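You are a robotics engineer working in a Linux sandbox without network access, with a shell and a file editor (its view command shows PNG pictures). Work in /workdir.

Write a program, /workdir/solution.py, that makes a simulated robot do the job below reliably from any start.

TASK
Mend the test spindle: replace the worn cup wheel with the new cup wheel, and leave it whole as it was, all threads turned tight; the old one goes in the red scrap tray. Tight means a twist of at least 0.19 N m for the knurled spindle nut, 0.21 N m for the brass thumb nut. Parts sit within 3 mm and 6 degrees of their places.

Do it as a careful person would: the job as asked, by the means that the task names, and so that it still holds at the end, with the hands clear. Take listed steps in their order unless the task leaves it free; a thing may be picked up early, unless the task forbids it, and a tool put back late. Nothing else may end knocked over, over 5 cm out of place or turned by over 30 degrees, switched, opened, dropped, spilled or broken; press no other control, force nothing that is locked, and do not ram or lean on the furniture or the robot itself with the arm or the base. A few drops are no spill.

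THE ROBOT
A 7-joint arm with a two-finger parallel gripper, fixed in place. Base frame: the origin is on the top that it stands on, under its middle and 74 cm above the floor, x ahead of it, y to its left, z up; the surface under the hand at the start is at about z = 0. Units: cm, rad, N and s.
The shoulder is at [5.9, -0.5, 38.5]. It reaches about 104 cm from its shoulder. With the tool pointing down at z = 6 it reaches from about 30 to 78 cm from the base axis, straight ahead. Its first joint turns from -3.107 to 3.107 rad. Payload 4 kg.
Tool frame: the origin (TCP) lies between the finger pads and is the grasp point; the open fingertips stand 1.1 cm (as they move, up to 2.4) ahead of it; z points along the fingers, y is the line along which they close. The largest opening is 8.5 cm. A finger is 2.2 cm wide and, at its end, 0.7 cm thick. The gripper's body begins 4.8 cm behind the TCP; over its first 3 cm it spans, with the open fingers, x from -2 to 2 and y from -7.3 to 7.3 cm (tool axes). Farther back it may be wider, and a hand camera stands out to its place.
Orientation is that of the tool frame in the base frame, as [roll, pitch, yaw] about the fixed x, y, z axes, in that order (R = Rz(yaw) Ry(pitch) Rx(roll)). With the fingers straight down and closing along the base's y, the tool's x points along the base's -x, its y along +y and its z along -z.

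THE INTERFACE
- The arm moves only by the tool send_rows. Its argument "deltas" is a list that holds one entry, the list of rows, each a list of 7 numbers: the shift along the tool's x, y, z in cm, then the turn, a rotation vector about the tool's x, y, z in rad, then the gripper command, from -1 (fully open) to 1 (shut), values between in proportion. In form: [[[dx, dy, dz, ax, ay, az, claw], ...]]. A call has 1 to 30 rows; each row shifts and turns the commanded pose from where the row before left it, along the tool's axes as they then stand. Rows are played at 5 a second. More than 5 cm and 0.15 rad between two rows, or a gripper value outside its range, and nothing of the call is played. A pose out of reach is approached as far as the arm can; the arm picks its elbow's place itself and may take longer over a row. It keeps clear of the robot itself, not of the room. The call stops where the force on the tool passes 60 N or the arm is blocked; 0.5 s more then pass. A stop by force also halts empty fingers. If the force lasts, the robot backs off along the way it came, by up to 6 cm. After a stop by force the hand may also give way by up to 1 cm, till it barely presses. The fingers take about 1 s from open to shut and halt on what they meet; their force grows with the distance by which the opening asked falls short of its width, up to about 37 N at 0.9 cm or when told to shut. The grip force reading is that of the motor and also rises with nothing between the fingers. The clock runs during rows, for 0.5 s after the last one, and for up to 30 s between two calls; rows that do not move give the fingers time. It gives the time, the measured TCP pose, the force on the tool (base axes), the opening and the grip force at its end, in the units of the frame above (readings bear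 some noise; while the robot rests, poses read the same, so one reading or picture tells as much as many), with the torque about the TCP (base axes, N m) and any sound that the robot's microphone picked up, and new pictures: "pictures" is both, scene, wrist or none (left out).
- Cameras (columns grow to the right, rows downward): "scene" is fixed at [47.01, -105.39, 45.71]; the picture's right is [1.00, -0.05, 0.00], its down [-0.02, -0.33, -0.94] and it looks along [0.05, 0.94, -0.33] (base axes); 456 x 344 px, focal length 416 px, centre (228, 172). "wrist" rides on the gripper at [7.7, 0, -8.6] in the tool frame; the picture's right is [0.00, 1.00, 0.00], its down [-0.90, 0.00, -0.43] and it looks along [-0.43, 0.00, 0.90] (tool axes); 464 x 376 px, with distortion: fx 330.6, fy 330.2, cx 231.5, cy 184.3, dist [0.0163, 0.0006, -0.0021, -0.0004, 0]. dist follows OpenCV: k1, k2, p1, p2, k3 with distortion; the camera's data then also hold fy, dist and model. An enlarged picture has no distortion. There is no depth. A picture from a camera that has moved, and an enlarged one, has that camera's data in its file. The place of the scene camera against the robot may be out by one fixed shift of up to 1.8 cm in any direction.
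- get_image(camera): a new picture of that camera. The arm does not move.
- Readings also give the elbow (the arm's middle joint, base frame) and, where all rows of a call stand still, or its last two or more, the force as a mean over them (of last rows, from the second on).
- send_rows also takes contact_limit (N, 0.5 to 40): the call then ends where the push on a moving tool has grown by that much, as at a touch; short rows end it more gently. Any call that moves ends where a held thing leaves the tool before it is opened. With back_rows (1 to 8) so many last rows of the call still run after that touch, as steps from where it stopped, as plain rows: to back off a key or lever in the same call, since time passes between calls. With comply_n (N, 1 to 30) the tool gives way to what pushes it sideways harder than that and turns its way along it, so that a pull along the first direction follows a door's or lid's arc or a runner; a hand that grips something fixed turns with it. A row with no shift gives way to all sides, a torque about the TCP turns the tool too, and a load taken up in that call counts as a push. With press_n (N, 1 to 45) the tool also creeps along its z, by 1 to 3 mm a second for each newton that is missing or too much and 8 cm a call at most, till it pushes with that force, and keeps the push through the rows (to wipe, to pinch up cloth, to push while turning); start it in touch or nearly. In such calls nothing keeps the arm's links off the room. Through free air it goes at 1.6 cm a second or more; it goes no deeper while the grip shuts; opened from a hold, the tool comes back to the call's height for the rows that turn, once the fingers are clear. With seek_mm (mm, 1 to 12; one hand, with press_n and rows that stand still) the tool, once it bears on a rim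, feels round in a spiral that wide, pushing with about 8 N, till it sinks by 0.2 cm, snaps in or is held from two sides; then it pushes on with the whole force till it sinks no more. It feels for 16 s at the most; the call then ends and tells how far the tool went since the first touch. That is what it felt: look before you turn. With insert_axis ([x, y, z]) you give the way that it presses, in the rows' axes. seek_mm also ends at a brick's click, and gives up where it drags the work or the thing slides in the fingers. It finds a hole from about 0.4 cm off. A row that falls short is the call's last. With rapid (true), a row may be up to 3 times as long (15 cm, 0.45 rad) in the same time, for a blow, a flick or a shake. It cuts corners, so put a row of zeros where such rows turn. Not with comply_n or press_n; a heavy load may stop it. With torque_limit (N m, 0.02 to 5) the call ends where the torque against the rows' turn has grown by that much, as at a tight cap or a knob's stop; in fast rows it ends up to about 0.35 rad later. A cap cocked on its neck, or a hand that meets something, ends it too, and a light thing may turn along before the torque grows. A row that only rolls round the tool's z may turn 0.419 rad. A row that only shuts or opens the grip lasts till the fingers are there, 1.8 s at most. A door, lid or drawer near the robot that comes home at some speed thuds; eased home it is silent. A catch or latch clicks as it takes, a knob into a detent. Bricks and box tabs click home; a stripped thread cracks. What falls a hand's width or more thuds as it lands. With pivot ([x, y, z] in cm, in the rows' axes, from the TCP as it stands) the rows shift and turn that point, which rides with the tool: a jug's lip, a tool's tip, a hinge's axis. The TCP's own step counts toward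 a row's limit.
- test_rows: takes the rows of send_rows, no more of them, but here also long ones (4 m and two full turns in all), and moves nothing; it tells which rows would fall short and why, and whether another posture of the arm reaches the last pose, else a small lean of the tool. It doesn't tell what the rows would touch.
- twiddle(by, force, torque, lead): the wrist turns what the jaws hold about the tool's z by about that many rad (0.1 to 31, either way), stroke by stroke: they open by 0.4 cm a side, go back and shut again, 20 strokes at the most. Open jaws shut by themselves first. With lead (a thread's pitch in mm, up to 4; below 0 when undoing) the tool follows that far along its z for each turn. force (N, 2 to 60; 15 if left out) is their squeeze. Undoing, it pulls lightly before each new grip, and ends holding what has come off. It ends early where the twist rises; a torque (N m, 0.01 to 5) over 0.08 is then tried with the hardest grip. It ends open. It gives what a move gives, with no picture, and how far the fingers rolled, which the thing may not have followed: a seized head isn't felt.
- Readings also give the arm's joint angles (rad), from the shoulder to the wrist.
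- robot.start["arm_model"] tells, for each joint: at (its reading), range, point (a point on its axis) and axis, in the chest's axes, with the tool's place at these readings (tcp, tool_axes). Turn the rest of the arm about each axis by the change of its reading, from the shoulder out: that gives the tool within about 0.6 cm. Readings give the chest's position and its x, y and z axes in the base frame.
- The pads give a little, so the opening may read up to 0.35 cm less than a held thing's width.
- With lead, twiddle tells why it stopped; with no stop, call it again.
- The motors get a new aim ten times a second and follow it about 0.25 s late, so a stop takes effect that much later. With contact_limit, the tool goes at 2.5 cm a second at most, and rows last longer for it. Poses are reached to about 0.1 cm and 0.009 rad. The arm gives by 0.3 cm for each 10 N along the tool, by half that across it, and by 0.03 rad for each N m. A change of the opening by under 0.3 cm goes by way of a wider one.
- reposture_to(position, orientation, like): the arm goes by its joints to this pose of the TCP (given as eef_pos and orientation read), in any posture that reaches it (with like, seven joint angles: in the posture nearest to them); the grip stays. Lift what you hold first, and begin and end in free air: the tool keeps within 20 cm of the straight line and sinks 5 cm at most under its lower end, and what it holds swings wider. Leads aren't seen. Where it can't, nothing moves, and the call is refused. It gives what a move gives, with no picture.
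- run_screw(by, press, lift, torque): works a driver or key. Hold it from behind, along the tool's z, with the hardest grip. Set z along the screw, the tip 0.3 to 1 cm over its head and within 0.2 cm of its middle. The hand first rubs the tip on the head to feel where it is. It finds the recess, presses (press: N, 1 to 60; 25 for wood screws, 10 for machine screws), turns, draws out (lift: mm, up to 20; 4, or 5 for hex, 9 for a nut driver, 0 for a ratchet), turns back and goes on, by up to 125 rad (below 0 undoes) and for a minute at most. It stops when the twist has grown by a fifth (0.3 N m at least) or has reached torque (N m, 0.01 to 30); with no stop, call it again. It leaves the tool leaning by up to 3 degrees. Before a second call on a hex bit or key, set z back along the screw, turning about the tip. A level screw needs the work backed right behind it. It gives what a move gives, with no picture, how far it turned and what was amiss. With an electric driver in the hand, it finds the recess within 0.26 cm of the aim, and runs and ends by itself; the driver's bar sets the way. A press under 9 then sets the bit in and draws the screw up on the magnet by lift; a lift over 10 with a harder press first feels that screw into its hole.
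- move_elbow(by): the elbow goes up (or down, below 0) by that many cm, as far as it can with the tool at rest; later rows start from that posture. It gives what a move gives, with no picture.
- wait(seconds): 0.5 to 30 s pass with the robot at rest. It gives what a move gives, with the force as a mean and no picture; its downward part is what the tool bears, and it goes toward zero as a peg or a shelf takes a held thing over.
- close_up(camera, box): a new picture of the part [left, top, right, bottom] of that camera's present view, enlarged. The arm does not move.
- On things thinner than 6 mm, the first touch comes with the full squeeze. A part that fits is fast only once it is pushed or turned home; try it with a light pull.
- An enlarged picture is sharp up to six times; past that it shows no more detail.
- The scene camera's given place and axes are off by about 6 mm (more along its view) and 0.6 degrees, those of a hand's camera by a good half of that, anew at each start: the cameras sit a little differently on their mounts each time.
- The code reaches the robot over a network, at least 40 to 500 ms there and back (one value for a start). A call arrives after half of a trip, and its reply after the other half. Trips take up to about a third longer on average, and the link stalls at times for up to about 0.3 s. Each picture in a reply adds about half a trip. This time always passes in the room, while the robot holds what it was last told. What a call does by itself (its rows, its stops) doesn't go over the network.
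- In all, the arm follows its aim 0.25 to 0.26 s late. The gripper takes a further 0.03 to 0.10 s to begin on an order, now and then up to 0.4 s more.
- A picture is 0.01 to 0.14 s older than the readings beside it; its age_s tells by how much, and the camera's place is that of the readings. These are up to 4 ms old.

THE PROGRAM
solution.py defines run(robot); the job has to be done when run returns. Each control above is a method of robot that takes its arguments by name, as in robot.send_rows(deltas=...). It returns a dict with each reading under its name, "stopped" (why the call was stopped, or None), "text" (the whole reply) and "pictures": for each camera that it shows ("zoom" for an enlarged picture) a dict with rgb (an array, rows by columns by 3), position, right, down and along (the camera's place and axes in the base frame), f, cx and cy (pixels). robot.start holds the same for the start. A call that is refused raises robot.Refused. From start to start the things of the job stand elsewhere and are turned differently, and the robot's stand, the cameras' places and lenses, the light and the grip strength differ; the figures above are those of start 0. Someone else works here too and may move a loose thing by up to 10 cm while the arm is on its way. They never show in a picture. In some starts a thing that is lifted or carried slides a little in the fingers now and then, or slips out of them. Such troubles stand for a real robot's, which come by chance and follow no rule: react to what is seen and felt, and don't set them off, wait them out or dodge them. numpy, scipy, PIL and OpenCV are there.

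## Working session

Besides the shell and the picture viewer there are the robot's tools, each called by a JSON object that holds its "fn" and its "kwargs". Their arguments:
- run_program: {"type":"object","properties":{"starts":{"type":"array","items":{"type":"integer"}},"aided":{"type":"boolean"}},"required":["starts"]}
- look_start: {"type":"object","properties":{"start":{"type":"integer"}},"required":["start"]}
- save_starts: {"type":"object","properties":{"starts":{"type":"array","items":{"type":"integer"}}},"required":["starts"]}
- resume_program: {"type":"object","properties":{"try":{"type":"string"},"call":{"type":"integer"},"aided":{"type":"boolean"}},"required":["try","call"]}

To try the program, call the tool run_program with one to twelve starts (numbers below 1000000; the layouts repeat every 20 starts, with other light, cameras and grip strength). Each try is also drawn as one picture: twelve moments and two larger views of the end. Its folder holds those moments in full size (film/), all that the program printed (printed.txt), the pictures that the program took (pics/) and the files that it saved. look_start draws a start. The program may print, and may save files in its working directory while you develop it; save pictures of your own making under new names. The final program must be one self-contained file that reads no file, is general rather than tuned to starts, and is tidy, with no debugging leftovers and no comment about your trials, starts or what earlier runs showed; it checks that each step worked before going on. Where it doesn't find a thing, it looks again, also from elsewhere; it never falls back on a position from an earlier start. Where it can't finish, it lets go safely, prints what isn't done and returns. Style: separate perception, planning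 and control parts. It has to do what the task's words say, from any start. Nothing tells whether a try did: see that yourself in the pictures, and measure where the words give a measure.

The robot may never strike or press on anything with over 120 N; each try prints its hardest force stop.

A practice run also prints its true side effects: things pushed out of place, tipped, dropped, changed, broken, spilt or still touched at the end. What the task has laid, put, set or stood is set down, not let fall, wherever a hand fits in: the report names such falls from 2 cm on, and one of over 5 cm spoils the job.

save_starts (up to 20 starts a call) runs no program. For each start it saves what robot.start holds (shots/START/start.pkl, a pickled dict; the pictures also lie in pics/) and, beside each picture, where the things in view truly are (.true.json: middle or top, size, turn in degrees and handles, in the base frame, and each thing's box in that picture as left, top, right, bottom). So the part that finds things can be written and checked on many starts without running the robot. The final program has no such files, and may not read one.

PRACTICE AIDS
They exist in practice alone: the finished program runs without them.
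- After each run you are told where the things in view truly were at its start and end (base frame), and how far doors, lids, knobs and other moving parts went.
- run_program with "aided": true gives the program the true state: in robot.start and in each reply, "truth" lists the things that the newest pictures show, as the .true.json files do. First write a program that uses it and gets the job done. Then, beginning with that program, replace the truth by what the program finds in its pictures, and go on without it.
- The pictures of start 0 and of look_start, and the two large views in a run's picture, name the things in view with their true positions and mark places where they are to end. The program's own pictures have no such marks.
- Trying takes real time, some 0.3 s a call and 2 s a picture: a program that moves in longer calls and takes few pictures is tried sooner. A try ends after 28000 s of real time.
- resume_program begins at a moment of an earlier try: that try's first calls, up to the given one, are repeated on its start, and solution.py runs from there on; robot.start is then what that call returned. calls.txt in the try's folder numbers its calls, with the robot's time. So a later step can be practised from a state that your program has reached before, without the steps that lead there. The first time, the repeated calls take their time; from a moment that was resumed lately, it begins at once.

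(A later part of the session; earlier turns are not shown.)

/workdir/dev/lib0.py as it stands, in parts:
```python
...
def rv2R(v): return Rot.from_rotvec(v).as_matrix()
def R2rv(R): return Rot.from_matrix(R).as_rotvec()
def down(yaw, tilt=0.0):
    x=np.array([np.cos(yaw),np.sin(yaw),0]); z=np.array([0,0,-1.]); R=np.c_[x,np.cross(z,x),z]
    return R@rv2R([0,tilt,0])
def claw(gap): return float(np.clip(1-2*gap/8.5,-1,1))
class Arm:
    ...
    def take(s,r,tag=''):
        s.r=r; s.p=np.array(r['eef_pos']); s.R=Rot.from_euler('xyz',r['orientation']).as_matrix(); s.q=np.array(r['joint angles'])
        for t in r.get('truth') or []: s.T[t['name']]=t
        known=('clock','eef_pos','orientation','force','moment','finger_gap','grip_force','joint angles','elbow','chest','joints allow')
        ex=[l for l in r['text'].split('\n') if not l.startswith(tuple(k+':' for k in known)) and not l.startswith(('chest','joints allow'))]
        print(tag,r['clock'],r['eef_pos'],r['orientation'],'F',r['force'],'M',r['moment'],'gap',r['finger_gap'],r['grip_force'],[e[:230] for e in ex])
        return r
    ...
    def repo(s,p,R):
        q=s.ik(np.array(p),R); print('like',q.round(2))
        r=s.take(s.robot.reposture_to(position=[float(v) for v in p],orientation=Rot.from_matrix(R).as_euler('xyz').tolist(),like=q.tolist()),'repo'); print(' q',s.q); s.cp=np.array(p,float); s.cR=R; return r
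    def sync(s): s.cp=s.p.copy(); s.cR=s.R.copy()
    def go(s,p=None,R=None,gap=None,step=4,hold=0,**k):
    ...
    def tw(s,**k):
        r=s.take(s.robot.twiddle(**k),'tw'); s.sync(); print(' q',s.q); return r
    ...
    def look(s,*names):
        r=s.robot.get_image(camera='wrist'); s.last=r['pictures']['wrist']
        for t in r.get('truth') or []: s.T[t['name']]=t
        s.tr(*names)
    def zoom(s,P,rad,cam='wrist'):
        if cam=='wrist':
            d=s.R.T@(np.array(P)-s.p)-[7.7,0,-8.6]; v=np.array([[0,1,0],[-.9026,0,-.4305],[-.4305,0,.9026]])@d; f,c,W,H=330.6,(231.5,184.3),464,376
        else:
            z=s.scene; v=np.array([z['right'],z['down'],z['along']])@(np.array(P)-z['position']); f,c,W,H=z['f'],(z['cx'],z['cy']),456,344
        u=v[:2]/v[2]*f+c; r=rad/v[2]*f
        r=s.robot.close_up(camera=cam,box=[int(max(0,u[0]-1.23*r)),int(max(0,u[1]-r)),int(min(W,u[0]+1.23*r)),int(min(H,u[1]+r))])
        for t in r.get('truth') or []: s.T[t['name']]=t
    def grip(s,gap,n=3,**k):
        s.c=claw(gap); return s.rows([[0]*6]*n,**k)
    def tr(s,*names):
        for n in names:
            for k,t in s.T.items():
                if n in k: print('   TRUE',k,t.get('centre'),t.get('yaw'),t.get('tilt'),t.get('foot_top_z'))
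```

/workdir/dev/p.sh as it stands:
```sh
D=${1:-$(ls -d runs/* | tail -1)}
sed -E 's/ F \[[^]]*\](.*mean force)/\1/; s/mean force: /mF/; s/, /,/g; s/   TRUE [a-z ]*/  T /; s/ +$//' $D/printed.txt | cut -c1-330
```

```bash
cd /workdir; tail -2 runs/009_start1/calls.txt; cat > dev/e.py <<'E'
def run(robot):
    a=Arm(robot)
    b=np.array([39.8,-23.1,0]); o=np.array([48,-23.1,0]); Z=np.array([0,0,1.])
    def sweep(d,n):
        out=[]
        for i in range(n):
            r=robot.send_rows(deltas=[[[0,0,0,0,0,d,1]]],**({'pictures':'wrist'} if i%5==4 else {}))
            y=[t['yaw'] for t in r.get('truth') or [] if 'brass' in t['name']] if i%5==4 else ''
            out.append('%.2f:%.2f/%.2f%s'%(r['orientation'][2],r['moment'][2],r['finger_gap'],y))
            if 'sound' in r['text'] or 'heard' in r['text']: print(r['text'])
        print(' '.join(out[:15])); print(' '.join(out[15:])); a.take(r); a.sync()
    a.go(b+15.8*Z,down(0.5),hold=2); a.grip(0,4); sweep(0.04,30); a.grip(4.2)
    a.go(b+16.3*Z,down(0.5),hold=2); a.grip(0,4); sweep(0.04,20); a.grip(4.2)
    a.go(b+15.8*Z,down(0.5),hold=2); a.tw(by=3,force=37,torque=0.25,lead=1.25); a.look('brass')
    a.go(b+15.8*Z,down(0.5),hold=2); a.tw(by=3,force=60,torque=0.5,lead=1.25); a.look('brass')
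    a.go(b+15.8*Z,down(-0.5),hold=2); a.grip(0,4); sweep(-0.03,25); a.grip(4.2)
    print(' '*3000)
E
cat dev/lib0.py dev/e.py > solution.py
```

```text
107 413.4 s send_rows
108 413.6 s get_image
```

{"fn": "resume_program", "kwargs": {"try": "runs/009_start1", "call": 107, "aided": true}}

```text
start 1: the program ran to its end; ended at 534 s after 91 calls; force stops 0; side effects: none; picture: runs/010_start1/film.png
truly, at the start (base frame, cm): new cup wheel middle [73.6, -25.6, 2.0], turned 79.0 degrees; wheel flange middle [48.0, -23.1, 8.5], turned 180.0 degrees; wheel hood middle [48.0, -24.6, 10.5], turned 180.0 degrees; knurled spindle nut middle [48.0, -23.1, 10.9], turned 180.0 degrees; brass thumb nut middle [39.8, -23.1, 13.9], turned 180.0 degrees; worn cup wheel middle [48.0, -23.1, 8.0], turned 180.0 degrees; scrap top [12.0, -24.6, 0.4], turned 180.0 degrees
truly, at the end (base frame, cm): new cup wheel middle [73.6, -25.6, 2.0], turned 79.0 degrees; wheel flange middle [48.0, -23.1, 8.5], turned 180.0 degrees; wheel hood middle [48.0, -24.6, 10.5], turned 180.0 degrees; knurled spindle nut middle [48.0, -23.1, 10.9], turned 180.0 degrees; brass thumb nut middle [39.8, -23.1, 13.9], turned 26.0 degrees; worn cup wheel middle [48.0, -23.1, 8.0], turned 180.0 degrees; scrap top [12.0, -24.6, 0.4], turned 180.0 degrees; spindle leaflet middle [53.5, -49.3, 13.3], turned 176.0 degrees; welded test plate middle [22.0, -2.1, 0.7], turned -176.0 degrees; red scrap tray middle [12.0, -24.6, 1.5], turned 180.0 degrees
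```

```bash
cd /workdir; bash dev/p.sh | grep -v ^go
```

```text
start 413.4 [39.8,-23.15,15.56] [-3.136,-0.009,1.195] M [-0.03,0.01,0.02] gap 4.2 0.1 ['mF[0.2,0.54,-0.23]']
rows 418.0 [39.76,-23.12,15.75] [3.142,-0.007,0.498] M [0.0,0.14,0.04] gap 2.77 35.4 ['mF[0.53,-1.04,0.34]']
0.47:0.32/2.77 0.43:0.28/2.77 0.39:0.26/2.77 0.34:0.24/2.76 0.30:0.12/2.76[25.0] 0.26:0.04/2.76 0.22:0.11/2.71 0.19:0.23/2.71 0.15:0.40/2.71 0.11:0.43/2.71[24.0] 0.07:0.52/2.71 0.03:0.50/2.78 -0.01:0.42/2.78 -0.05:0.31/2.78 -0.10:0.21/2.79[21.0]
-0.13:0.36/2.79 -0.17:0.24/2.79 -0.21:0.23/2.79 -0.26:0.18/2.79 -0.30:0.16/2.76[20.0] -0.34:0.07/2.76 -0.38:0.09/2.72 -0.42:0.26/2.72 -0.45:0.39/2.72 -0.49:0.49/2.72[20.0] -0.52:0.53/2.79 -0.57:0.42/2.79 -0.61:0.30/2.79 -0.66:0.42/2.82 -0.70:0.34/2.82[19.0]
 446.8 [39.76,-23.07,15.76] [3.139,-0.003,-0.696] F [-0.5,-2.4,-0.5] M [-0.09,0.02,0.34] gap 2.82 36.3 []
rows 448.5 [39.84,-22.99,15.76] [-3.135,-0.005,-0.7] M [0.0,-0.01,0.0] gap 4.19 0.1 ['mF[-0.22,-0.24,0.16]']
rows 453.6 [39.83,-23.09,16.32] [3.141,-0.005,0.492] M [0.04,0.06,-0.04] gap 2.75 35.4 ['mF[0.65,-1.37,0.04]']
0.47:0.39/2.75 0.43:0.40/2.75 0.39:0.31/2.81 0.34:0.30/2.81 0.30:0.28/2.81[18.0] 0.26:0.27/2.81 0.23:0.21/2.77 0.18:0.16/2.77 0.14:0.03/2.77 0.10:0.09/2.75[18.0] 0.07:0.25/2.75 0.03:0.34/2.75 -0.01:0.57/2.75 -0.05:0.45/2.78 -0.09:0.35/2.78[18.0]
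-0.14:0.38/2.81 -0.18:0.36/2.81 -0.22:0.35/2.81 -0.26:0.28/2.81 -0.30:0.09/2.81[17.0]
 472.9 [39.78,-23.13,16.31] [-3.135,0.002,-0.302] F [0.4,-1.3,0.2] M [0.07,0.01,0.09] gap 2.81 36.0 []
rows 474.7 [39.78,-23.13,16.31] [-3.135,0.001,-0.304] M [0.03,-0.03,0.0] gap 4.18 0.0 ['mF[-0.21,-0.21,0.02]']
tw 489.3 [39.94,-23.03,15.8] [3.14,-0.002,0.483] M [0.01,0.02,0.0] gap 4.19 0.0 ['mF[0.28,-0.12,0.12]','fingers rolled: 0.017','strokes: 2','stopped: the twist at the wrist rose to the torque asked for']
 q [-0.988  0.689 -0.567  1.95   0.585  0.667  0.536]
  T [39.8,-23.1,13.9] 17.0 0 [13.0,14.8]
tw 501.6 [39.76,-23.12,15.75] [-3.14,0.002,-2.506] M [-0.02,0.0,0.03] gap 4.19 0.0 ['mF[-0.25,0.09,0.16]','fingers rolled: 3.002','strokes: 2']
 q [-0.248  0.642  0.511  1.981 -0.511  0.646 -1.415]
  T [39.8,-23.1,13.9] 16.0 0 [13.0,14.8]
rows 508.0 [39.82,-23.1,15.79] [3.137,0.0,-0.501] M [0.22,-0.18,0.0] gap 2.69 36.3 ['mF[-0.32,-0.52,0.06]']
-0.48:-0.37/2.74 -0.46:-0.49/2.74 -0.43:-0.51/2.74 -0.39:-0.47/2.74 -0.36:-0.36/2.74[18.0] -0.33:-0.43/2.74 -0.30:-0.40/2.74 -0.27:-0.32/2.82 -0.24:-0.33/2.82 -0.21:-0.17/2.82[19.0] -0.17:-0.30/2.82 -0.15:-0.22/2.82 -0.12:-0.17/2.82 -0.08:-0.13/2.78 -0.05:-0.16/2.78[19.0]
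-0.02:-0.09/2.78 0.01:-0.05/2.71 0.03:-0.10/2.71 0.06:-0.26/2.71 0.09:-0.33/2.71[20.0] 0.12:-0.42/2.71 0.15:-0.41/2.71 0.18:-0.45/2.71 0.21:-0.41/2.71 0.24:-0.34/2.71[26.0]
 531.9 [39.82,-23.1,15.78] [-3.14,0.0,0.241] F [2.8,2.6,0.4] M [0.02,0.03,-0.34] gap 2.71 36.1 []
rows 533.7 [39.77,-23.16,15.76] [-3.14,0.0,0.251] M [-0.01,0.02,-0.01] gap 4.21 0.0 ['mF[0.58,0.53,-0.22]']
```

```bash
cd /workdir; cat > dev/e.py <<'E'
import time
Z=np.array([0,0,1.]); J=np.array([6.,0,0])
def wrap(a): return (a+np.pi)%(2*np.pi)-np.pi
def azi(p): return np.arctan2(p[1],p[0]-6)
def unit(h): return np.array([np.cos(h),np.sin(h),0])
def at(p,z): return np.array([p[0],p[1],z])
class Stop(Exception): pass
def run(robot):
    try: job(robot)
    except Stop as e: print('STOP',e)
    print(' '*3000)
def job(robot):
    a=Arm(robot)
    def note(*s): print('##',*s)
    def head(): return np.arctan2(a.cR[1,0],a.cR[0,0])
    def trim(g=0.5):
        a.cp=a.cp+g*(a.p-a.cp); a.cR=rv2R(g*R2rv(a.R@a.cR.T))@a.cR
    def travel(p,h,tilt=0,gap=None,**k):
        if gap is not None: a.c=claw(gap)
        p=np.array(p,float); a0,a1=azi(a.cp),azi(p); r0,r1=np.hypot(*(a.cp-J)[:2]),np.hypot(*(p-J)[:2])
        h0=a0+wrap(head()-a0); h1=a1+wrap(h-a1)
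        t0=R2rv(down(h0).T@a.cR); t1=np.array([0,tilt,0])
        n=int(max(np.hypot(np.hypot(r1-r0,max(r0,r1)*(a1-a0)),p[2]-a.cp[2])/3,(abs(h1-h0)+np.linalg.norm(t1-t0))/0.14))+1
        rows=[];P,R=a.cp,a.cR
        for s in np.arange(1,n+1)/n:
            P1=at(J+unit(a0+s*(a1-a0))*(r0+s*(r1-r0)),a.cp[2]+s*(p[2]-a.cp[2])); R1=down(h0+s*(h1-h0))@rv2R(t0+s*(t1-t0))
            rows.append([*(R.T@(P1-P)),*R2rv(R.T@R1)]); P,R=P1,R1
        rows+=[[0]*6]*2
        for i in range(0,len(rows),30):
            r=a.rows(rows[i:i+30],**(k if i+30>=len(rows) else {}))
            if r['stopped'] or 'out of reach' in r['text']: a.sync(); odd(r); return r
        a.cp,a.cR=P,R; trim(); return r
    def odd(r):
        if r['stopped'] and 'as much as was asked' not in r['stopped'] and 'torque grew' not in r['stopped']:
            note('ODD',r['stopped']); a.take(robot.wait(seconds=1)); a.look(''); 
            for t in robot.get_image(camera='scene')['truth']: a.T[t['name']]=t
            a.tr(''); raise Stop('odd')
        return r
    def z(v,**k): return odd(a.z(v,**k))
    def tp(n): return np.array([t for k,t in a.T.items() if n in k][0]['centre'])
    def T(n): return [t for k,t in a.T.items() if n in k][0]
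    def hoodpose():
        t=T('hood'); y=np.radians(t['yaw']); return np.array(t['centre'])-1.52*unit(y+np.pi/2),y
    def inhand(n):
        if 'wheel' in n or 'worn' in n or 'hood' in n or 'new' in n: a.look()
        else: a.zoom(a.p-1.0*Z,2.8)
        c=hoodpose()[0] if 'hood' in n else tp(n)
        note('INHAND',n,(a.R.T@(c-a.p)).round(2),'tilt',T(n)['tilt'],'gap',a.r['finger_gap']); return c-a.p
    def park(P,z0,gap,n):
        inhand(n); z(z0+1.2,step=2,hold=1); z(z0-0.5,step=0.12,contact_limit=2.5); a.grip(gap,1); z(z0+7,hold=2)
    def roll(by,n,lead,**k):
        r=a.rows([[0,0,lead*by/6.283/n,0,0,by/n]]*n+[[0]*6]*2,**k)
        if r['stopped']: a.sync()
        else: a.cp=a.cp+a.cR[:,2]*lead*by/6.283; a.cR=a.cR@rv2R([0,0,by])
        return r
    def back(by,gap):
        c=claw(gap); a.take(robot.send_rows(deltas=[[[0]*6+[c]]+[[0,0,0,0,0,by/11,c]]*11+[[0]*6+[c]]*2+[[0]*6+[1]]]),'back'); a.c=1; a.cR=a.cR@rv2R([0,0,by])
    S=4.19
    def undo(P,top,zg,gap,lead,n):
        note('UNDO',n); az=azi(P)
        a.repo(at(P,top+9),down(az)); travel(at(P,top+5),az,gap=gap); a.zoom(at(P,top),2.8)
        travel(at(P,zg+1.5),az+1.57); a.zoom(at(P,top),2.8)
        travel(at(P,zg),az-1.57); a.zoom(at(P,top),2.8)
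        travel(at(P,zg),az-S/2); a.grip(0,3)
        for i in range(14):
            roll(-S,12,lead)
            if i>=8:
                z0=a.cp[2]; r=a.z(z0+0.6,step=0.1,contact_limit=6)
                if not r['stopped']: break
                a.z(z0)
            back(S,gap)
        else: raise Stop('not off')
        note('off after',i+1); inhand(n); z(a.cp[2]+2,step=0.5,hold=2); inhand(n); z(20,step=2)
    def insert(P,n,zc,zend,h=None):
        # zc: TCP height of first contact
        h=head() if h is None else h
        travel(at(P,zc+1.5),h); d=inhand(n); travel(at(P0[0]-d,zc+0.7),h); d=inhand(n); travel(at(P0[0]-d,zc+0.4),h)
        for i in range(8):
            r=z(zend-0.5,step=0.12,contact_limit=4); r=a.rows([[0]*6]*3); F=np.array(r['mean force'])
            note('INS',n,a.p,F,zend)
            if a.p[2]<zend+0.25: break
            if np.hypot(*F[:2])>0.7: a.go(a.cp+0.06*at(F,0)/np.hypot(*F[:2])+0.1*Z)
            else: a.rows([[0]*6]*3,press_n=8,seek_mm=4); a.sync()
        else: raise Stop('insert')
        inhand(n); a.tr(n)
    def tighten(P,zg,gap,lead,n):
        az=azi(P); a.grip(gap,1); travel(at(P,zg+6*lead),az+S/2); a.zoom(a.p-Z,2.8); a.tr(n); a.grip(0,3); z(a.cp[2]-0.08)
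        for i in range(14):
            r=roll(S,14,lead,torque_limit=0.12)
            if r['stopped']: break
            a.go(a.cp+Z*0.02*(r['mean force'][2]-1.5)) if abs(r['mean force'][2]-1.5)>3 else None
            back(-S,gap)
        for j in range(40):
            r=roll(0.035,1,0)
            if r['moment'][2]>0.35: break
        note('TIGHT',n,i+1,j+1,r['moment']); a.grip(gap,1); z(a.cp[2]+7,hold=2); a.zoom(at(P,zg-1),3); a.tr(n)
    def pick(n,dz,gap,h):
        P=tp(n); travel(at(P,22),h,gap=8.5,pictures='wrist'); P=tp(n); travel(at(P,dz+6),h); a.zoom(P,3.5); P1=tp(n)
        if np.linalg.norm(P1-P)>0.3: note('MOVED',n,P,P1); return pick(n,dz,gap,h)
        travel(at(P,dz+3),h,gap=gap); travel(at(P,dz),h); a.zoom(P,2.8); a.grip(0,3); inhand(n); z(dz+2,step=1,hold=3); inhand(n); z(20,step=2)
    o=at(tp('worn') if 'worn cup wheel' in a.T else hoodpose()[0],0); yaw=hoodpose()[1]; ex,ey=unit(yaw),unit(yaw+np.pi/2); b=o+8.2*ex; az=azi(o)
    L=lambda x,y:o+x*ex+y*ey
    P0=[o]
    note('SURVEY')
    try: a.repo(at(o,36),down(az))
    except robot.Refused as e: note('REFUSED',e); raise Stop('repo')
    a.look()
    m=L(0,-17); travel(at(m,42),azi(m),pictures='wrist')
    for P in (tp('new'),np.array(a.T['scrap']['top'])):
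        d=np.hypot(*(P-J)[:2]); r=np.clip(d,36,58); travel(at(J+unit(azi(P))*r,36),azi(P),tilt=np.arctan2(d-r,36),pictures='wrist'); a.zoom(P,13)
    for dh,zz in ((0,27),(1.7,24),(-1.7,24)):
        travel(at(o,zz),az+dh,pictures='wrist'); a.zoom(at(o,15.6),2.5)
    pb,pk,pf,ph=L(13,-14),L(10,-23),L(4,-14),L(-8,-20)
    if np.hypot(*(ph-J)[:2])<32: pb,pk,pf,ph=L(14,-13),L(19,-5),L(19,5),L(7,-23)
    undo(b,14.8,15.8,4.4,0.125,'brass'); travel(at(pb,20),azi(pb)); park(pb,2.8,4.6,'brass'); z(22)
    note('HOOD'); hh=min((yaw+np.pi/2,yaw-np.pi/2),key=lambda h:abs(wrap(h-az)))
    travel(at(o,22),hh,gap=4.5,pictures='wrist'); K=hoodpose()[0]; travel(at(K,15.8),hh); a.grip(0,3); inhand('hood'); z(18.5,step=0.4,hold=3); inhand('hood'); z(27,step=1.5,hold=3); inhand('hood')
    travel(at(ph,27),hh); park(ph,10.5,4.5,'hood'); z(22)
    undo(o,11.9,12.7,5.2,0.15,'knurled'); travel(at(pk,20),azi(pk)); park(pk,2.9,5.2,'knurled'); z(20)
    note('FLANGE'); hw=min((yaw,yaw+np.pi),key=lambda h:abs(wrap(h-az)))
    travel(at(o,19),hw,gap=4); a.zoom(at(o,9),6); P=tp('flange'); travel(at(P,14),hw); a.zoom(at(o,9),3.5); z(10.5,step=0.5,contact_limit=5); a.grip(0,3); inhand('flange'); z(16,step=0.6,hold=3); inhand('flange'); z(20)
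    travel(at(pf,20),hw); park(pf,3.3,4.5,'flange'); z(20)
    note('WORN'); ty=down(hw)[:,1]; travel(at(o,20),hw,gap=3.4); a.zoom(at(o,9),6.5); P=tp('worn'); travel(at(P-4.4*ty,15),hw); z(10,step=0.5,contact_limit=5); a.grip(0,3); inhand('worn'); z(16.5,step=0.6,hold=3); inhand('worn'); z(21,step=2)
    P=np.array(a.T['scrap']['top']); d=np.hypot(*(P-J)[:2]); sg=1 if d<50 else -1; u=unit(azi(P))
    travel(at(P+sg*u*(4.4+(1.8 if d>74 else 0)),21),azi(P)-sg*np.pi/2); park(None,4.4,3.4,'worn'); z(20,hold=2,pictures='wrist'); a.tr('worn')
    note('NEW'); travel(at(o,28),az); a.repo(at(o,28),down(az))
    for i in range(4):
        P=tp('new'); d=np.hypot(*(P-J)[:2]); r=np.clip(d,32,66); A=azi(P)
        travel(at(J+unit(A)*r,22),A,tilt=np.arctan2(d-r,22),gap=8.5,pictures='wrist'); a.zoom(P,7.5)
        if np.linalg.norm(tp('new')-P)>0.3: note('MOVED new',P,tp('new')); continue
        if d>74:
            tilt=np.arcsin((d-67)/31); G=P+4.4*unit(A+np.pi/2); R=down(A,tilt)
            travel(at(G,4.3)-7*R[:,2],A,tilt,gap=4,pictures='wrist')
            if np.linalg.norm(tp('new')-P)>0.3: note('MOVED new',P,tp('new')); continue
            a.go(at(G,4.3),step=0.5,contact_limit=5); a.grip(0,3); z(5.8,step=0.5,hold=2); inhand('new')
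            a.go(a.cp+at(L(-19,2*np.sign((J-o)@ey)*3)-P,0),step=1.5,hold=2); inhand('new'); z(3.5,step=0.12,contact_limit=3); a.grip(4,1); a.go(a.cp-7*R[:,2]); a.look('new'); continue
        sg=1 if d<45 else -1; h=A-sg*np.pi/2; G=P+sg*4.4*unit(A)
        travel(at(G,12),h,gap=3.6,pictures='wrist')
        if np.linalg.norm(tp('new')-P)>0.3: note('MOVED new',P,tp('new')); continue
        z(7.5); z(4.0,step=0.5,contact_limit=5); a.grip(0,3); inhand('new'); z(6,step=1,hold=3); inhand('new'); z(21,step=2); break
    travel(at(o-4.4*ty,21),hw); insert(o-4.4*ty,'new',15.8,10.0); a.grip(3.4,1); z(20,hold=2,pictures='wrist'); a.tr('new')
    note('FLANGE ON'); pick('flange',3.3,4.6,hw); travel(at(o,20),hw); insert(o,'flange',15.1,10.5); a.grip(4,1); z(19,hold=2); a.zoom(at(o,9),6); a.tr('flange')
    note('KNURLED ON'); pick('knurled',2.9,5.6,azi(pk)); travel(at(o,20),az); a.repo(at(o,20),down(az)); insert(o,'knurled',14.7,13.6); tighten(o,12.7,5.2,0.15,'knurled')
    note('HOOD ON'); z(24)
    for i in range(3):
        K,y=hoodpose(); h=hh+wrap(y-yaw); travel(at(K,24),h,gap=8.5,pictures='wrist'); travel(at(K,16),h,pictures='wrist')
        if np.linalg.norm(hoodpose()[0]-K)<0.3: break
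        note('MOVED hood')
    K,y=hoodpose(); travel(at(K,10.5),h,gap=4.5); a.grip(0,3); inhand('hood'); z(12.5,step=1,hold=3); inhand('hood'); z(27,step=2); travel(at(o,27),hh,pictures='wrist')
    insert(o,'hood',17.8,15.8,hh-wrap(hoodpose()[1]-yaw)); a.grip(4.5,1); z(24,hold=2,pictures='wrist'); a.tr('hood')
    note('BRASS ON'); P0[0]=b; pick('brass',2.8,4.8,azi(pb)); z(21); travel(at(b,21),azi(b)); a.repo(at(b,21),down(azi(b))); insert(b,'brass',17.4,16.55); tighten(b,15.8,4.4,0.125,'brass')
    travel(at(o,32),az,gap=8.5,pictures='both'); a.tr('')
E
cat dev/lib0.py dev/e.py > solution.py; cp solution.py dev/aided1.py
```

```text
(no output)
```

{"fn": "run_program", "kwargs": {"starts": [0,13,12], "aided": true}}

```text
start 0: the program ran to its end; ended at 819 s after 347 calls; force stops 0; side effects: none; picture: runs/011_start0/film.png
truly, at the start (base frame, cm): new cup wheel middle [37.1, 10.9, 2.0], turned -85.0 degrees; wheel flange middle [46.0, -13.4, 8.5], turned -45.0 degrees; wheel hood middle [47.1, -12.3, 10.5], turned -45.0 degrees; knurled spindle nut middle [46.0, -13.4, 10.9], turned -45.0 degrees; brass thumb nut middle [51.8, -19.2, 13.9], turned -45.0 degrees; worn cup wheel middle [46.0, -13.4, 8.0], turned -45.0 degrees; scrap top [72.5, -37.8, 0.4], turned -45.0 degrees; spindle leaflet middle [60.5, 15.7, 13.3], turned -45.0 degrees
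truly, at the end (base frame, cm): new cup wheel middle [46.0, -13.4, 8.0], turned -59.0 degrees; wheel flange middle [46.0, -13.4, 8.5], turned -46.0 degrees; wheel hood middle [47.1, -12.2, 10.5], turned -45.0 degrees; knurled spindle nut middle [46.0, -13.4, 10.9], turned -157.0 degrees; brass thumb nut middle [51.8, -19.2, 13.9], turned -151.0 degrees; worn cup wheel middle [70.2, -36.4, 2.4], turned 59.0 degrees; scrap top [71.9, -37.3, 0.4], turned -45.0 degrees; spindle leaflet middle [60.5, 15.7, 13.3], turned -45.0 degrees

start 13: the program ran to its end; ended at 760 s after 357 calls; force stops 0; side effects: none; picture: runs/011_start13/film.png
truly, at the start (base frame, cm): new cup wheel middle [86.4, -18.1, 2.0], turned -45.0 degrees; wheel flange middle [48.0, -23.1, 8.5], turned 180.0 degrees; wheel hood middle [48.0, -24.6, 10.5], turned 180.0 degrees; knurled spindle nut middle [48.0, -23.1, 10.9], turned 180.0 degrees; brass thumb nut middle [39.8, -23.1, 13.9], turned 180.0 degrees; worn cup wheel middle [48.0, -23.1, 8.0], turned 180.0 degrees; scrap top [12.0, -24.6, 0.4], turned 180.0 degrees; spindle leaflet middle [39.3, -49.2, 13.3], turned -180.0 degrees
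truly, at the end (base frame, cm): new cup wheel middle [48.1, -23.1, 8.0], turned -112.0 degrees; wheel flange middle [48.0, -23.1, 8.5], turned 179.0 degrees; wheel hood middle [48.0, -24.7, 10.4], turned -180.0 degrees; knurled spindle nut middle [48.0, -23.1, 10.9], turned 67.0 degrees; brass thumb nut middle [39.8, -23.1, 13.9], turned 161.0 degrees; worn cup wheel middle [12.0, -24.7, 2.4], turned 14.0 degrees; spindle leaflet middle [39.3, -49.2, 13.3], turned -180.0 degrees

start 12: the program ran to its end; ended at 152 s after 49 calls; force stops 0; side effects: none; picture: runs/011_start12/film.png
truly, at the start (base frame, cm): new cup wheel middle [19.8, 24.9, 2.0], turned 101.0 degrees; wheel flange middle [42.0, 23.1, 8.5], turned 0.0 degrees; wheel hood middle [42.0, 24.6, 10.5], turned 0.0 degrees; knurled spindle nut middle [42.0, 23.1, 10.9], turned 0.0 degrees; brass thumb nut middle [50.2, 23.1, 13.9], turned 0.0 degrees; worn cup wheel middle [42.0, 23.1, 8.0], turned 0.0 degrees; scrap top [78.0, 24.6, 0.4], turned 0.0 degrees
truly, at the end (base frame, cm): new cup wheel middle [19.8, 24.9, 2.0], turned 101.0 degrees; wheel flange middle [42.0, 23.1, 8.5], turned 0.0 degrees; wheel hood middle [42.0, 24.6, 10.4], turned 0.0 degrees; brass thumb nut middle [55.5, 12.1, 0.9], turned -81.0 degrees; worn cup wheel middle [42.0, 23.1, 8.0], turned 0.0 degrees; scrap top [78.0, 24.6, 0.4], turned 0.0 degrees; welded test plate middle [68.0, 2.1, 0.7], turned 4.0 degrees; red scrap tray middle [78.0, 24.6, 1.5], turned 0.0 degrees
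```

```bash
cd /workdir; for D in $(ls -d runs/* | tail -3); do echo $D; grep -E '^##|STOP|out of reach' $D/printed.txt | sed 's/## //; s/INHAND //; s/  */ /g' | cut -c1-200 | tr '\n' ';'; echo; done
```

```text
runs/011_start0
SURVEY;UNDO brass;off after 9;brass [-0.04 0.05 2.28] tilt 1 gap 2.73;brass [-0.06 -0.04 2.3 ] tilt 1 gap 2.73;brass [-0.09 -0.02 2.25] tilt 0 gap 2.73;HOOD;hood [ 0.03 -0.01 5.36] tilt 1 gap 2.4;hood [-0.03 -0.03 5.32] tilt 1 gap 2.4;hood [0.02 0.03 5.35] tilt 1 gap 2.4;hood [0.02 0.02 5.29] tilt 1 gap 2.4;UNDO knurled;off after 9;knurled [0.03 0.03 1.92] tilt 1 gap 3.58;knurled [-0.05 -0.01 1.9 ] tilt 0 gap 3.58;knurled [0.01 0.03 1.85] tilt 1 gap 3.58;FLANGE;flange [-0.02 -0.04 2.18] tilt 0 gap 2.6;flange [-0. 0.02 2.11] tilt 0 gap 2.6;flange [ 0.07 -0.03 2.11] tilt 0 gap 2.6;WORN;worn [-0.03 4.34 1.91] tilt 0 gap 1.31;worn [-0.01 4.36 1.9 ] tilt 0 gap 1.31;worn [-0.01 4.34 1.88] tilt 0 gap 1.31;NEW;new [-0.02 4.33 1.89] tilt 0 gap 1.28;new [-0.03 4.3 1.91] tilt 0 gap 1.28;new [-0.04 4.36 1.89] tilt 0 gap 1.28;new [-0. 4.31 1.93] tilt 0 gap 1.28;INS new [ 49.08 -10.32 9.9 ] [-0.45 0.21 -2.75] 10.0;new [0.03 4.35 1.91] tilt 0 gap 1.28;FLANGE ON;flange [-0.06 0.02 2.06] tilt 0 gap 2.59;flange [-0. -0.03 2.07] tilt 0 gap 2.59;flange [-0.04 -0.03 2.06] tilt 0 gap 2.59;flange [-0.06 -0. 2.09] tilt 0 gap 2.59;INS flange [ 46.02 -13.44 10.56] [-0.07 0.09 0.04] 10.5;flange [-0.04 -0.01 2.06] tilt 0 gap 2.59;KNURLED ON;knurled [-0.06 -0.01 1.7 ] tilt 0 gap 3.56;knurled [-0.02 0.02 1.75] tilt 0 gap 3.56;knurled [-0.08 -0.01 1.8 ] tilt 0 gap 3.56;knurled [-0.07 -0.03 1.73] tilt 0 gap 3.56;INS knurled [ 46.08 -13.41 13.69] [0.07 0.28 0.1 ] 13.6;knurled [-0.08 0.02 1.79] tilt 0 gap 3.56;TIGHT knurled 9 7 [0.01, -0.01, 0.38];HOOD ON;MOVED hood;hood [0.21 0.03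 5.25] tilt 0 gap 2.4;hood [0.19 0.05 5.3 ] tilt 0 gap 2.4;hood [0.21 0. 5.22] tilt 0 gap 2.4;hood [0.18 0. 5.33] tilt 0 gap 2.4;INS hood [ 45.9 -13.48 15.77] [ 0.12 -0.06 -2.43] 15.8;hood [0.16 0.02 5.27] tilt 0 gap 2.4;BRASS ON;brass [-0.04 0.04 1.84] tilt 0 gap 2.68;brass [-0.02 -0.01 1.88] tilt 0 gap 2.68;brass [-0.01 0.02 1.82] tilt 0 gap 2.68;brass [ 0.01 -0. 1.78] tilt 0 gap 2.68;INS brass [ 51.82 -19.19 16.5 ] [0.32 1.87 0.34] 16.55;brass [-0.01 0.02 1.8 ] tilt 0 gap 2.68;TIGHT brass 9 40 [0.06, 0.05, -0.04];
runs/011_start12
SURVEY;UNDO brass;off after 9;brass [-0.09 0.04 2.26] tilt 1 gap 2.75;brass [-0.04 -0.05 2.22] tilt 1 gap 2.75;ODD stopped in row 19: the held thing left the tool; the commanded pose is now the measured one;STOP odd;
runs/011_start13
SURVEY;UNDO brass;off after 9;brass [ 0.03 -0.02 2.1 ] tilt 1 gap 2.71;brass [ 0.07 -0.05 2.19] tilt 1 gap 2.71;brass [ 0.12 -0.03 2.16] tilt 0 gap 2.71;HOOD;hood [0.05 0. 5.41] tilt 3 gap 2.39;hood [ 0.06 -0.03 5.43] tilt 3 gap 2.39;hood [ 0.06 -0.01 5.35] tilt 3 gap 2.39;hood [ 0.02 -0.02 5.35] tilt 3 gap 2.39;UNDO knurled;off after 9;knurled [ 0.06 -0.01 1.82] tilt 1 gap 3.61;knurled [0.08 0. 1.81] tilt 1 gap 3.61;knurled [ 0.15 -0.02 1.76] tilt 1 gap 3.61;FLANGE;flange [0.02 0.04 2.03] tilt 0 gap 2.61;flange [ 0.04 -0.01 2.07] tilt 0 gap 2.61;flange [-0.03 -0.03 2.05] tilt 0 gap 2.61;WORN;worn [-0.04 4.28 1.97] tilt 0 gap 1.32;worn [-0.06 4.31 1.96] tilt 0 gap 1.32;worn [0.02 4.28 1.94] tilt 0 gap 1.32;NEW;new [-0.68 4.28 2.18] tilt 1 gap 1.44;new [-0.64 4.24 2.2 ] tilt 1 gap 1.44;new [-0.04 4.35 2.08] tilt 0 gap 1.29;new [-0.01 4.37 2.12] tilt 0 gap 1.29;new [-0.03 4.39 2.08] tilt 0 gap 1.29;new [-0. 4.31 2.06] tilt 0 gap 1.29;INS new [ 48.08 -18.75 10.08] [-0.5 0.17 -2.83] 10.0;new [0.02 4.35 2.08] tilt 0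 gap 1.29;FLANGE ON;flange [-0.06 -0.01 1.98] tilt 0 gap 2.59;flange [-0.07 0.01 2. ] tilt 0 gap 2.59;flange [-0.04 -0.05 1.92] tilt 0 gap 2.59;flange [-0.04 -0.05 1.89] tilt 0 gap 2.59;INS flange [ 48.04 -23.13 10.46] [-0.55 0.17 0.41] 10.5;flange [-0.13 -0.02 1.96] tilt 0 gap 2.59;KNURLED ON;knurled [-0.03 -0.03 1.86] tilt 0 gap 3.56;knurled [ 0.01 -0.05 1.92] tilt 0 gap 3.56;knurled [ 0. -0.01 1.89] tilt 0 gap 3.56;knurled [ 0.04 -0.02 1.91] tilt 0 gap 3.56;INS knurled [ 47.99 -23.11 13.82] [ 0.09 -0.02 0.12] 13.6;knurled [ 0. -0.01 1.92] tilt 0 gap 3.56;TIGHT knurled 9 6 [-0.05, -0.02, 0.4];HOOD ON;hood [0.03 0.04 5.31] tilt 0 gap 2.41;hood [ 0.01 -0. 5.39] tilt 0 gap 2.41;hood [0.03 0.04 5.37] tilt 0 gap 2.41;hood [-0. 0.05 5.41] tilt 0 gap 2.41;INS hood [ 48.06 -23.14 15.82] [ 0.3 0.18 -3.05] 15.8;hood [ 0.04 -0.05 5.32] tilt 0 gap 2.41;BRASS ON;brass [-0.03 -0.01 1.87] tilt 0 gap 2.72;brass [-0.05 0.03 1.81] tilt 0 gap 2.72;brass [-0.05 0.02 1.81] tilt 1 gap 2.72;brass [-0.09 -0.04 1.89] tilt 1 gap 2.72;INS brass [ 39.85 -23.15 16.53] [-0.21 0.03 0.11] 16.55;brass [-0.07 -0.01 1.83] tilt 0 gap 2.72;TIGHT brass 9 40 [0.01, -0.01, 0.03];
```

```bash
cd /workdir; for s in 0 13; do python3 - <<E
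import re
L=open('runs/011_start$s/printed.txt').read().split('\n')
for nm in ('knurled','brass'):
    i=[k for k,l in enumerate(L) if 'INS '+nm in l][0]; j=[k for k,l in enumerate(L) if 'TIGHT '+nm in l][0]
    o=[]
    for l in L[i:j]:
        m=re.match(r'rows [\d.]+ \[.*?, .*?, (.*?)\] \[.*?, .*?, (.*?)\].*M \[.*?, .*?, (.*?)\] gap (\S+) (\S+)',l)
        if m: o.append('z%s h%.2f M%s g%s%s'%(m[1],float(m[2]),m[3],m[4],'*' if 'stopped' in l else '') if len(o)<12 else m[3]); g=m[5]
    print(nm,g,' | '.join(o[8:]))
E
done; bash dev/p.sh runs/011_start12 | grep -A4 -B7 ODD | cut -c1-250; bash dev/p.sh runs/011_start12 | head -6;  grep TRUE.brass runs/011_start12/printed.txt | tail -1
```

```text
knurled 36.9 z12.8 h-2.43 M0.03 g3.5 | z12.65 h-2.43 M0.05 g3.5 | z12.41 h-2.42 M-0.04 g3.5 | z12.36 h-2.23 M-0.23 g3.5* | 0.21 | 0.25 | 0.28 | 0.3 | 0.27 | 0.32 | 0.38
brass 36.9 z15.72 h-2.50 M-0.02 g2.69 | z15.56 h-2.50 M0.01 g2.69 | z15.43 h-2.50 M0.0 g2.69 | z15.38 h-0.98 M-0.01 g2.69* | 0.04 | 0.02 | 0.03 | 0.02 | 0.14 | 0.04 | 0.04 | 0.06 | 0.02 | -0.02 | 0.02 | 0.06 | 0.05 | 0.01 | 0.04 | 0.05 | 0.02 | 0.1 | 0.05 | 0.03 | 0.04 | 0.03 | 0.04 | 0.03 | 0.06 | 0.07 | 0.04 | 0.07 | 0.01 | 0.02 | 0.02 | 0.05 | 0.0 | 0.06 | 0.01 | 0.05 | 0.07 | 0.05 | 0.08 | -0.04
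knurled 39.6 z12.81 h-2.61 M-0.03 g3.59 | z12.61 h-2.61 M-0.03 g3.59 | z12.52 h-2.61 M0.0 g3.59 | z12.39 h-2.30 M-0.18 g3.59* | 0.22 | 0.22 | 0.27 | 0.29 | 0.28 | 0.4
brass 41.4 z15.62 h-2.71 M0.04 g2.74 | z15.5 h-2.72 M0.05 g2.67 | z15.4 h-2.71 M0.03 g2.69 | z15.36 h0.29 M0.02 g2.7* | 0.0 | 0.02 | 0.01 | 0.02 | -0.01 | 0.03 | 0.01 | -0.02 | 0.02 | -0.01 | 0.02 | -0.02 | 0.02 | 0.08 | 0.1 | 0.14 | 0.1 | 0.11 | 0.13 | 0.06 | 0.04 | 0.0 | 0.05 | 0.05 | 0.05 | 0.07 | 0.04 | 0.04 | 0.0 | 0.05 | 0.07 | 0.03 | 0.05 | 0.08 | 0.03 | 0.07 | 0.05 | 0.04 | 0.05 | 0.03
go[50.17,23.12,17.13] 141.2 [50.2,23.1,17.56] [3.138,0.0,2.588] F [-0.9,0.6,-0.7] M [0.04,0.03,-0.02] gap 2.75 38.2 []
## off after 9
## INHAND brass [-0.09  0.04  2.26] tilt 1 gap 2.75
go[50.17,23.12,19.13] 143.8 [50.19,23.15,19.52] [3.138,-0.002,2.588] M [0.0,-0.02,0.0] gap 2.75 38.4 ['mF[-0.23,-0.32,-0.85]']
## INHAND brass [-0.04 -0.05  2.22] tilt 1 gap 2.75
go[50.17,23.12,20.0] 145.1 [50.13,23.11,20.51] [3.138,0.0,2.588] F [-0.1,0.2,-0.7] M [-0.02,-0.02,-0.03] gap 2.75 38.0 []
rows 149.8 [56.27,10.08,20.4] [-3.14,0.002,0.218] M [0.01,0.02,0.01] gap 0.0 30.2 ['mF[0.41,0.32,-0.12]','heard: thud','stopped in row 19: the held thing left the tool; the commanded pose is now the measured one']
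## ODD stopped in row 19: the held thing left the tool; the commanded pose is now the measured one
 151.5 [56.26,10.08,20.38] [-3.14,0.002,0.218] M [-0.01,0.02,0.0] gap 0.0 30.4 ['mF[-0.04,0.22,0.07]']
  T [19.8,24.9,2.0] 101.0 0 [0.0,4.0]
  T [42.0,23.1,8.5] 0.0 0 [7.2,9.8]
  T [42.0,24.6,10.4] 0.0 1 [5.2,15.7]
start 0.0 [43.33,-5.58,42.47] [3.141,0.001,-3.14] F [-0.2,0.8,0.1] M [-0.03,-0.02,0.01] gap 8.53 0.1 []
## SURVEY
like [ 0.57  0.33 -0.    1.62 -0.    1.2   0.  ]
repo 8.6 [41.98,23.08,35.99] [3.138,-0.003,0.572] F [0.1,0.5,-0.5] M [-0.01,0.01,0.01] gap 8.53 0.0 []
 q [ 0.557  0.325 -0.019  1.618  0.01   1.197 -0.005]
rows 11.6 [41.98,6.04,42.12] [-3.141,0.0,0.168] M [0.0,0.0,-0.02] gap 8.53 0.0 ['mF[-0.14,-0.34,-0.01]']
   TRUE brass thumb nut [55.5, 12.1, 0.9] -81.0 0 [0.0, 1.8]
```

```bash
cd /workdir; bash dev/p.sh runs/011_start12 | grep -B19 'off after' | cut -c1-130 | head -12;  bash dev/p.sh runs/011_start0 | grep -A30 'INS knurled' | cut -c1-150 | tail -24
```

```text
rows 55.5 [50.18,23.14,15.77] [-3.138,0.002,-1.613] M [-0.04,0.0,0.0] gap 2.8 38.0 ['mF[0.34,-0.07,0.26]']
rows 59.9 [50.2,23.1,15.86] [-3.141,0.004,2.574] M [-0.04,-0.11,0.05] gap 2.8 37.6 ['mF[-0.26,0.69,-3.51]']
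back 65.5 [50.2,23.11,15.93] [-3.141,0.0,-1.612] M [-0.02,-0.02,-0.02] gap 2.8 37.6 ['mF[-0.11,0.19,0.1]']
rows 69.7 [50.17,23.12,16.01] [3.138,0.0,2.582] M [0.09,-0.13,0.0] gap 2.8 38.0 ['mF[-0.27,0.81,-0.11]']
back 75.1 [50.19,23.11,16.04] [-3.141,0.0,-1.611] M [0.0,0.0,-0.01] gap 2.8 37.9 ['mF[-0.09,-0.06,0.17]']
rows 79.3 [50.19,23.13,16.11] [-3.142,-0.002,2.588] M [-0.01,-0.03,0.0] gap 2.8 37.7 ['mF[-3.03,0.38,0.11]']
back 85.2 [50.19,23.09,16.08] [3.142,0.0,-1.613] M [-0.01,0.04,0.01] gap 2.8 37.6 ['mF[-0.7,-0.17,0.28]']
rows 89.4 [50.16,23.14,16.16] [3.14,-0.002,2.587] M [0.03,0.03,0.02] gap 2.8 37.5 ['mF[-0.91,2.25,-2.69]']
back 95.1 [50.19,23.15,16.29] [3.141,0.002,-1.606] M [-0.04,0.04,-0.03] gap 2.8 37.8 ['mF[-0.35,0.12,0.59]']
rows 99.3 [50.22,23.09,16.37] [3.14,0.002,2.587] M [0.03,-0.02,0.03] gap 2.8 37.9 ['mF[-0.83,0.46,0.22]']
back 105.0 [50.18,23.15,16.38] [-3.14,-0.004,-1.602] M [-0.02,-0.02,-0.05] gap 2.8 37.8 ['mF[0.31,-0.04,0.08]']
rows 109.3 [50.21,23.12,16.5] [3.138,0.0,2.587] M [0.0,0.01,-0.03] gap 2.8 38.3 ['mF[1.68,-0.39,0.08]']
go[46.0,-13.39,13.5] 491.1 [46.02,-13.38,13.59] [3.14,0.002,1.773] F [-0.7,0.4,2.6] M [-0.01,0.03,0.01] gap 3.55 36.5 []
rows 495.4 [46.02,-13.36,13.48] [3.141,0.007,-2.421] M [0.08,-0.02,0.0] gap 3.5 36.4 ['mF[-0.87,0.91,2.68]']
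back 500.9 [46.05,-13.38,13.43] [3.14,0.004,1.779] M [0.01,0.03,-0.01] gap 3.56 36.8 ['mF[0.19,0.02,0.2]']
rows 505.1 [46.06,-13.36,13.22] [3.141,0.004,-2.417] M [-0.01,0.0,-0.05] gap 3.45 36.3 ['mF[0.03,-0.12,-0.02]']
back 510.9 [46.03,-13.4,13.33] [3.14,0.0,1.773] M [0.01,-0.02,0.0] gap 3.53 37.3 ['mF[0.18,0.37,0.03]']
rows 515.2 [46.04,-13.37,13.21] [3.141,0.004,-2.419] M [0.06,-0.02,-0.02] gap 3.5 37.1 ['mF[0.34,0.5,2.49]']
back 520.6 [46.01,-13.41,13.14] [3.138,0.0,1.773] M [0.01,0.02,-0.01] gap 3.5 36.7 ['mF[-0.44,0.05,0.48]']
rows 524.9 [46.03,-13.37,13.03] [3.14,0.002,-2.419] M [0.03,-0.08,-0.05] gap 3.5 36.8 ['mF[0.61,0.59,-0.1]']
back 530.4 [46.01,-13.36,13.03] [3.14,0.002,1.775] M [-0.02,0.02,-0.02] gap 3.5 37.1 ['mF[-0.07,0.08,0.03]']
rows 534.7 [46.02,-13.38,12.91] [-3.141,0.003,-2.419] M [-0.02,0.0,0.01] gap 3.5 36.6 ['mF[-0.36,0.63,0.17]']
back 540.4 [46.03,-13.4,12.95] [3.136,0.0,1.773] M [0.0,-0.01,-0.01] gap 3.5 36.4 ['mF[0.73,0.12,0.32]']
rows 544.7 [46.05,-13.37,12.8] [3.14,-0.002,-2.428] M [-0.02,0.03,0.03] gap 3.5 37.1 ['mF[0.14,0.72,2.74]']
back 550.0 [46.06,-13.51,12.77] [-3.142,0.0,1.77] M [-0.01,0.04,-0.02] gap 3.5 37.1 ['mF[0.04,-0.16,0.15]']
rows 554.2 [46.13,-13.29,12.65] [3.141,0.006,-2.428] M [0.01,0.04,0.05] gap 3.5 36.3 ['mF[1.7,2.14,0.03]']
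back 560.0 [46.03,-13.4,12.54] [-3.142,0.0,1.767] M [0.06,0.03,0.0] gap 3.5 36.9 ['mF[-0.53,0.24,0.26]']
rows 564.3 [46.04,-13.37,12.41] [3.141,0.004,-2.424] M [0.04,-0.05,-0.04] gap 3.5 36.7 ['mF[-0.12,0.76,0.48]']
back 569.8 [46.0,-13.34,12.45] [3.136,0.0,1.766] M [-0.01,-0.03,-0.03] gap 3.5 36.9 ['mF[0.5,0.59,0.1]']
rows 573.7 [46.02,-13.42,12.36] [3.14,-0.002,-2.227] F [0.4,-0.6,1.1] M [0.06,0.0,-0.23] gap 3.5 36.7 ['stopped in row 15: the torque grew by the amou
rows 575.1 [46.02,-13.42,12.36] [3.139,-0.001,-2.246] M [0.01,0.01,0.21] gap 3.5 36.8 ['mF[-0.03,-0.21,0.24]']
rows 576.5 [46.02,-13.42,12.36] [3.14,-0.002,-2.283] M [-0.01,0.01,0.25] gap 3.5 36.7 ['mF[-0.26,0.18,0.0]']
rows 577.8 [46.01,-13.42,12.36] [3.14,-0.002,-2.32] M [-0.02,-0.03,0.28] gap 3.5 36.6 ['mF[0.03,-0.12,0.08]']
rows 579.2 [46.01,-13.42,12.35] [3.14,0.0,-2.351] M [0.0,-0.02,0.3] gap 3.5 36.7 ['mF[0.02,2.26,0.08]']
rows 580.6 [46.01,-13.41,12.35] [3.14,-0.002,-2.382] M [0.02,-0.04,0.27] gap 3.5 36.7 ['mF[0.13,0.19,0.39]']
rows 582.0 [46.01,-13.41,12.35] [3.14,0.0,-2.417] M [0.01,-0.02,0.32] gap 3.5 36.5 ['mF[0.05,0.42,0.21]']
```

```bash
cd /workdir; python3 - <<'E'
s=open('dev/e.py').read()
s=s.replace("r=a.rows([[0,0,lead*by/6.283/n,0,0,by/n]]*n+[[0]*6]*2,**k)","dz=np.diff(np.round(np.arange(n+1)*lead*by/6.283/n,2)); r=a.rows([[0,0,d,0,0,by/n] for d in dz]+[[0]*6]*2,**k)")
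s=s.replace("(1.8 if d>74 else 0)","(1.0 if d>74 else 0)").replace("park(None,4.4,3.4,'worn')","park(None,4.4,2.4,'worn')")
s=s.replace("a.tr(''); raise Stop('odd')","note('FELL',a.p,a.r['clock'],[(k,t['centre'],t['tilt']) for k,t in a.T.items() if held[0] in k]); a.grip(8.5); a.z(a.p[2]+8,hold=2,pictures='wrist'); raise Stop('odd')")
s=s.replace("    def inhand(n):\n","    held=['']\n    def inhand(n):\n        held[0]=n\n")
open('dev/e.py','w').write(s)
E
cat dev/lib0.py dev/e.py > solution.py; cp solution.py dev/aided1.py
cat > dev/s1.py <<'E'
import sys,glob,re,numpy as np
for D in sorted(glob.glob('runs/%s_*'%sys.argv[1])):
    o=[];last={};g=0
    for l in open(D+'/printed.txt'):
        l=l.strip()
        if l.startswith('back'): g=re.search(r'gap \S+ (\S+)',l)[1]
        if l.startswith('## INHAND'):
            m=re.match(r'## INHAND (\w+) \[(.*?)\] tilt (\d+)',l); v=np.array(m[2].split(),float)
            if m[1] in last and (np.linalg.norm(v-last[m[1]][0])>0.2 or abs(int(m[3])-last[m[1]][1])>2): o.append('SLID %s %s->%s'%(m[1],last[m[1]][0],l[10:]))
            last={m[1]:(v,int(m[3]))}
        elif re.search('MOVED|FELL|STOP|TIGHT|REFUSED|ODD|out of reach',l) : o.append(l[-150:].replace('## ',''))
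        elif 'off after' in l and not l.endswith(' 9'): o.append(l)
    print(D,'grip',g,'INS',open(D+'/printed.txt').read().count('## INS'),'; '.join(o))
E
```

```text
(no output)
```

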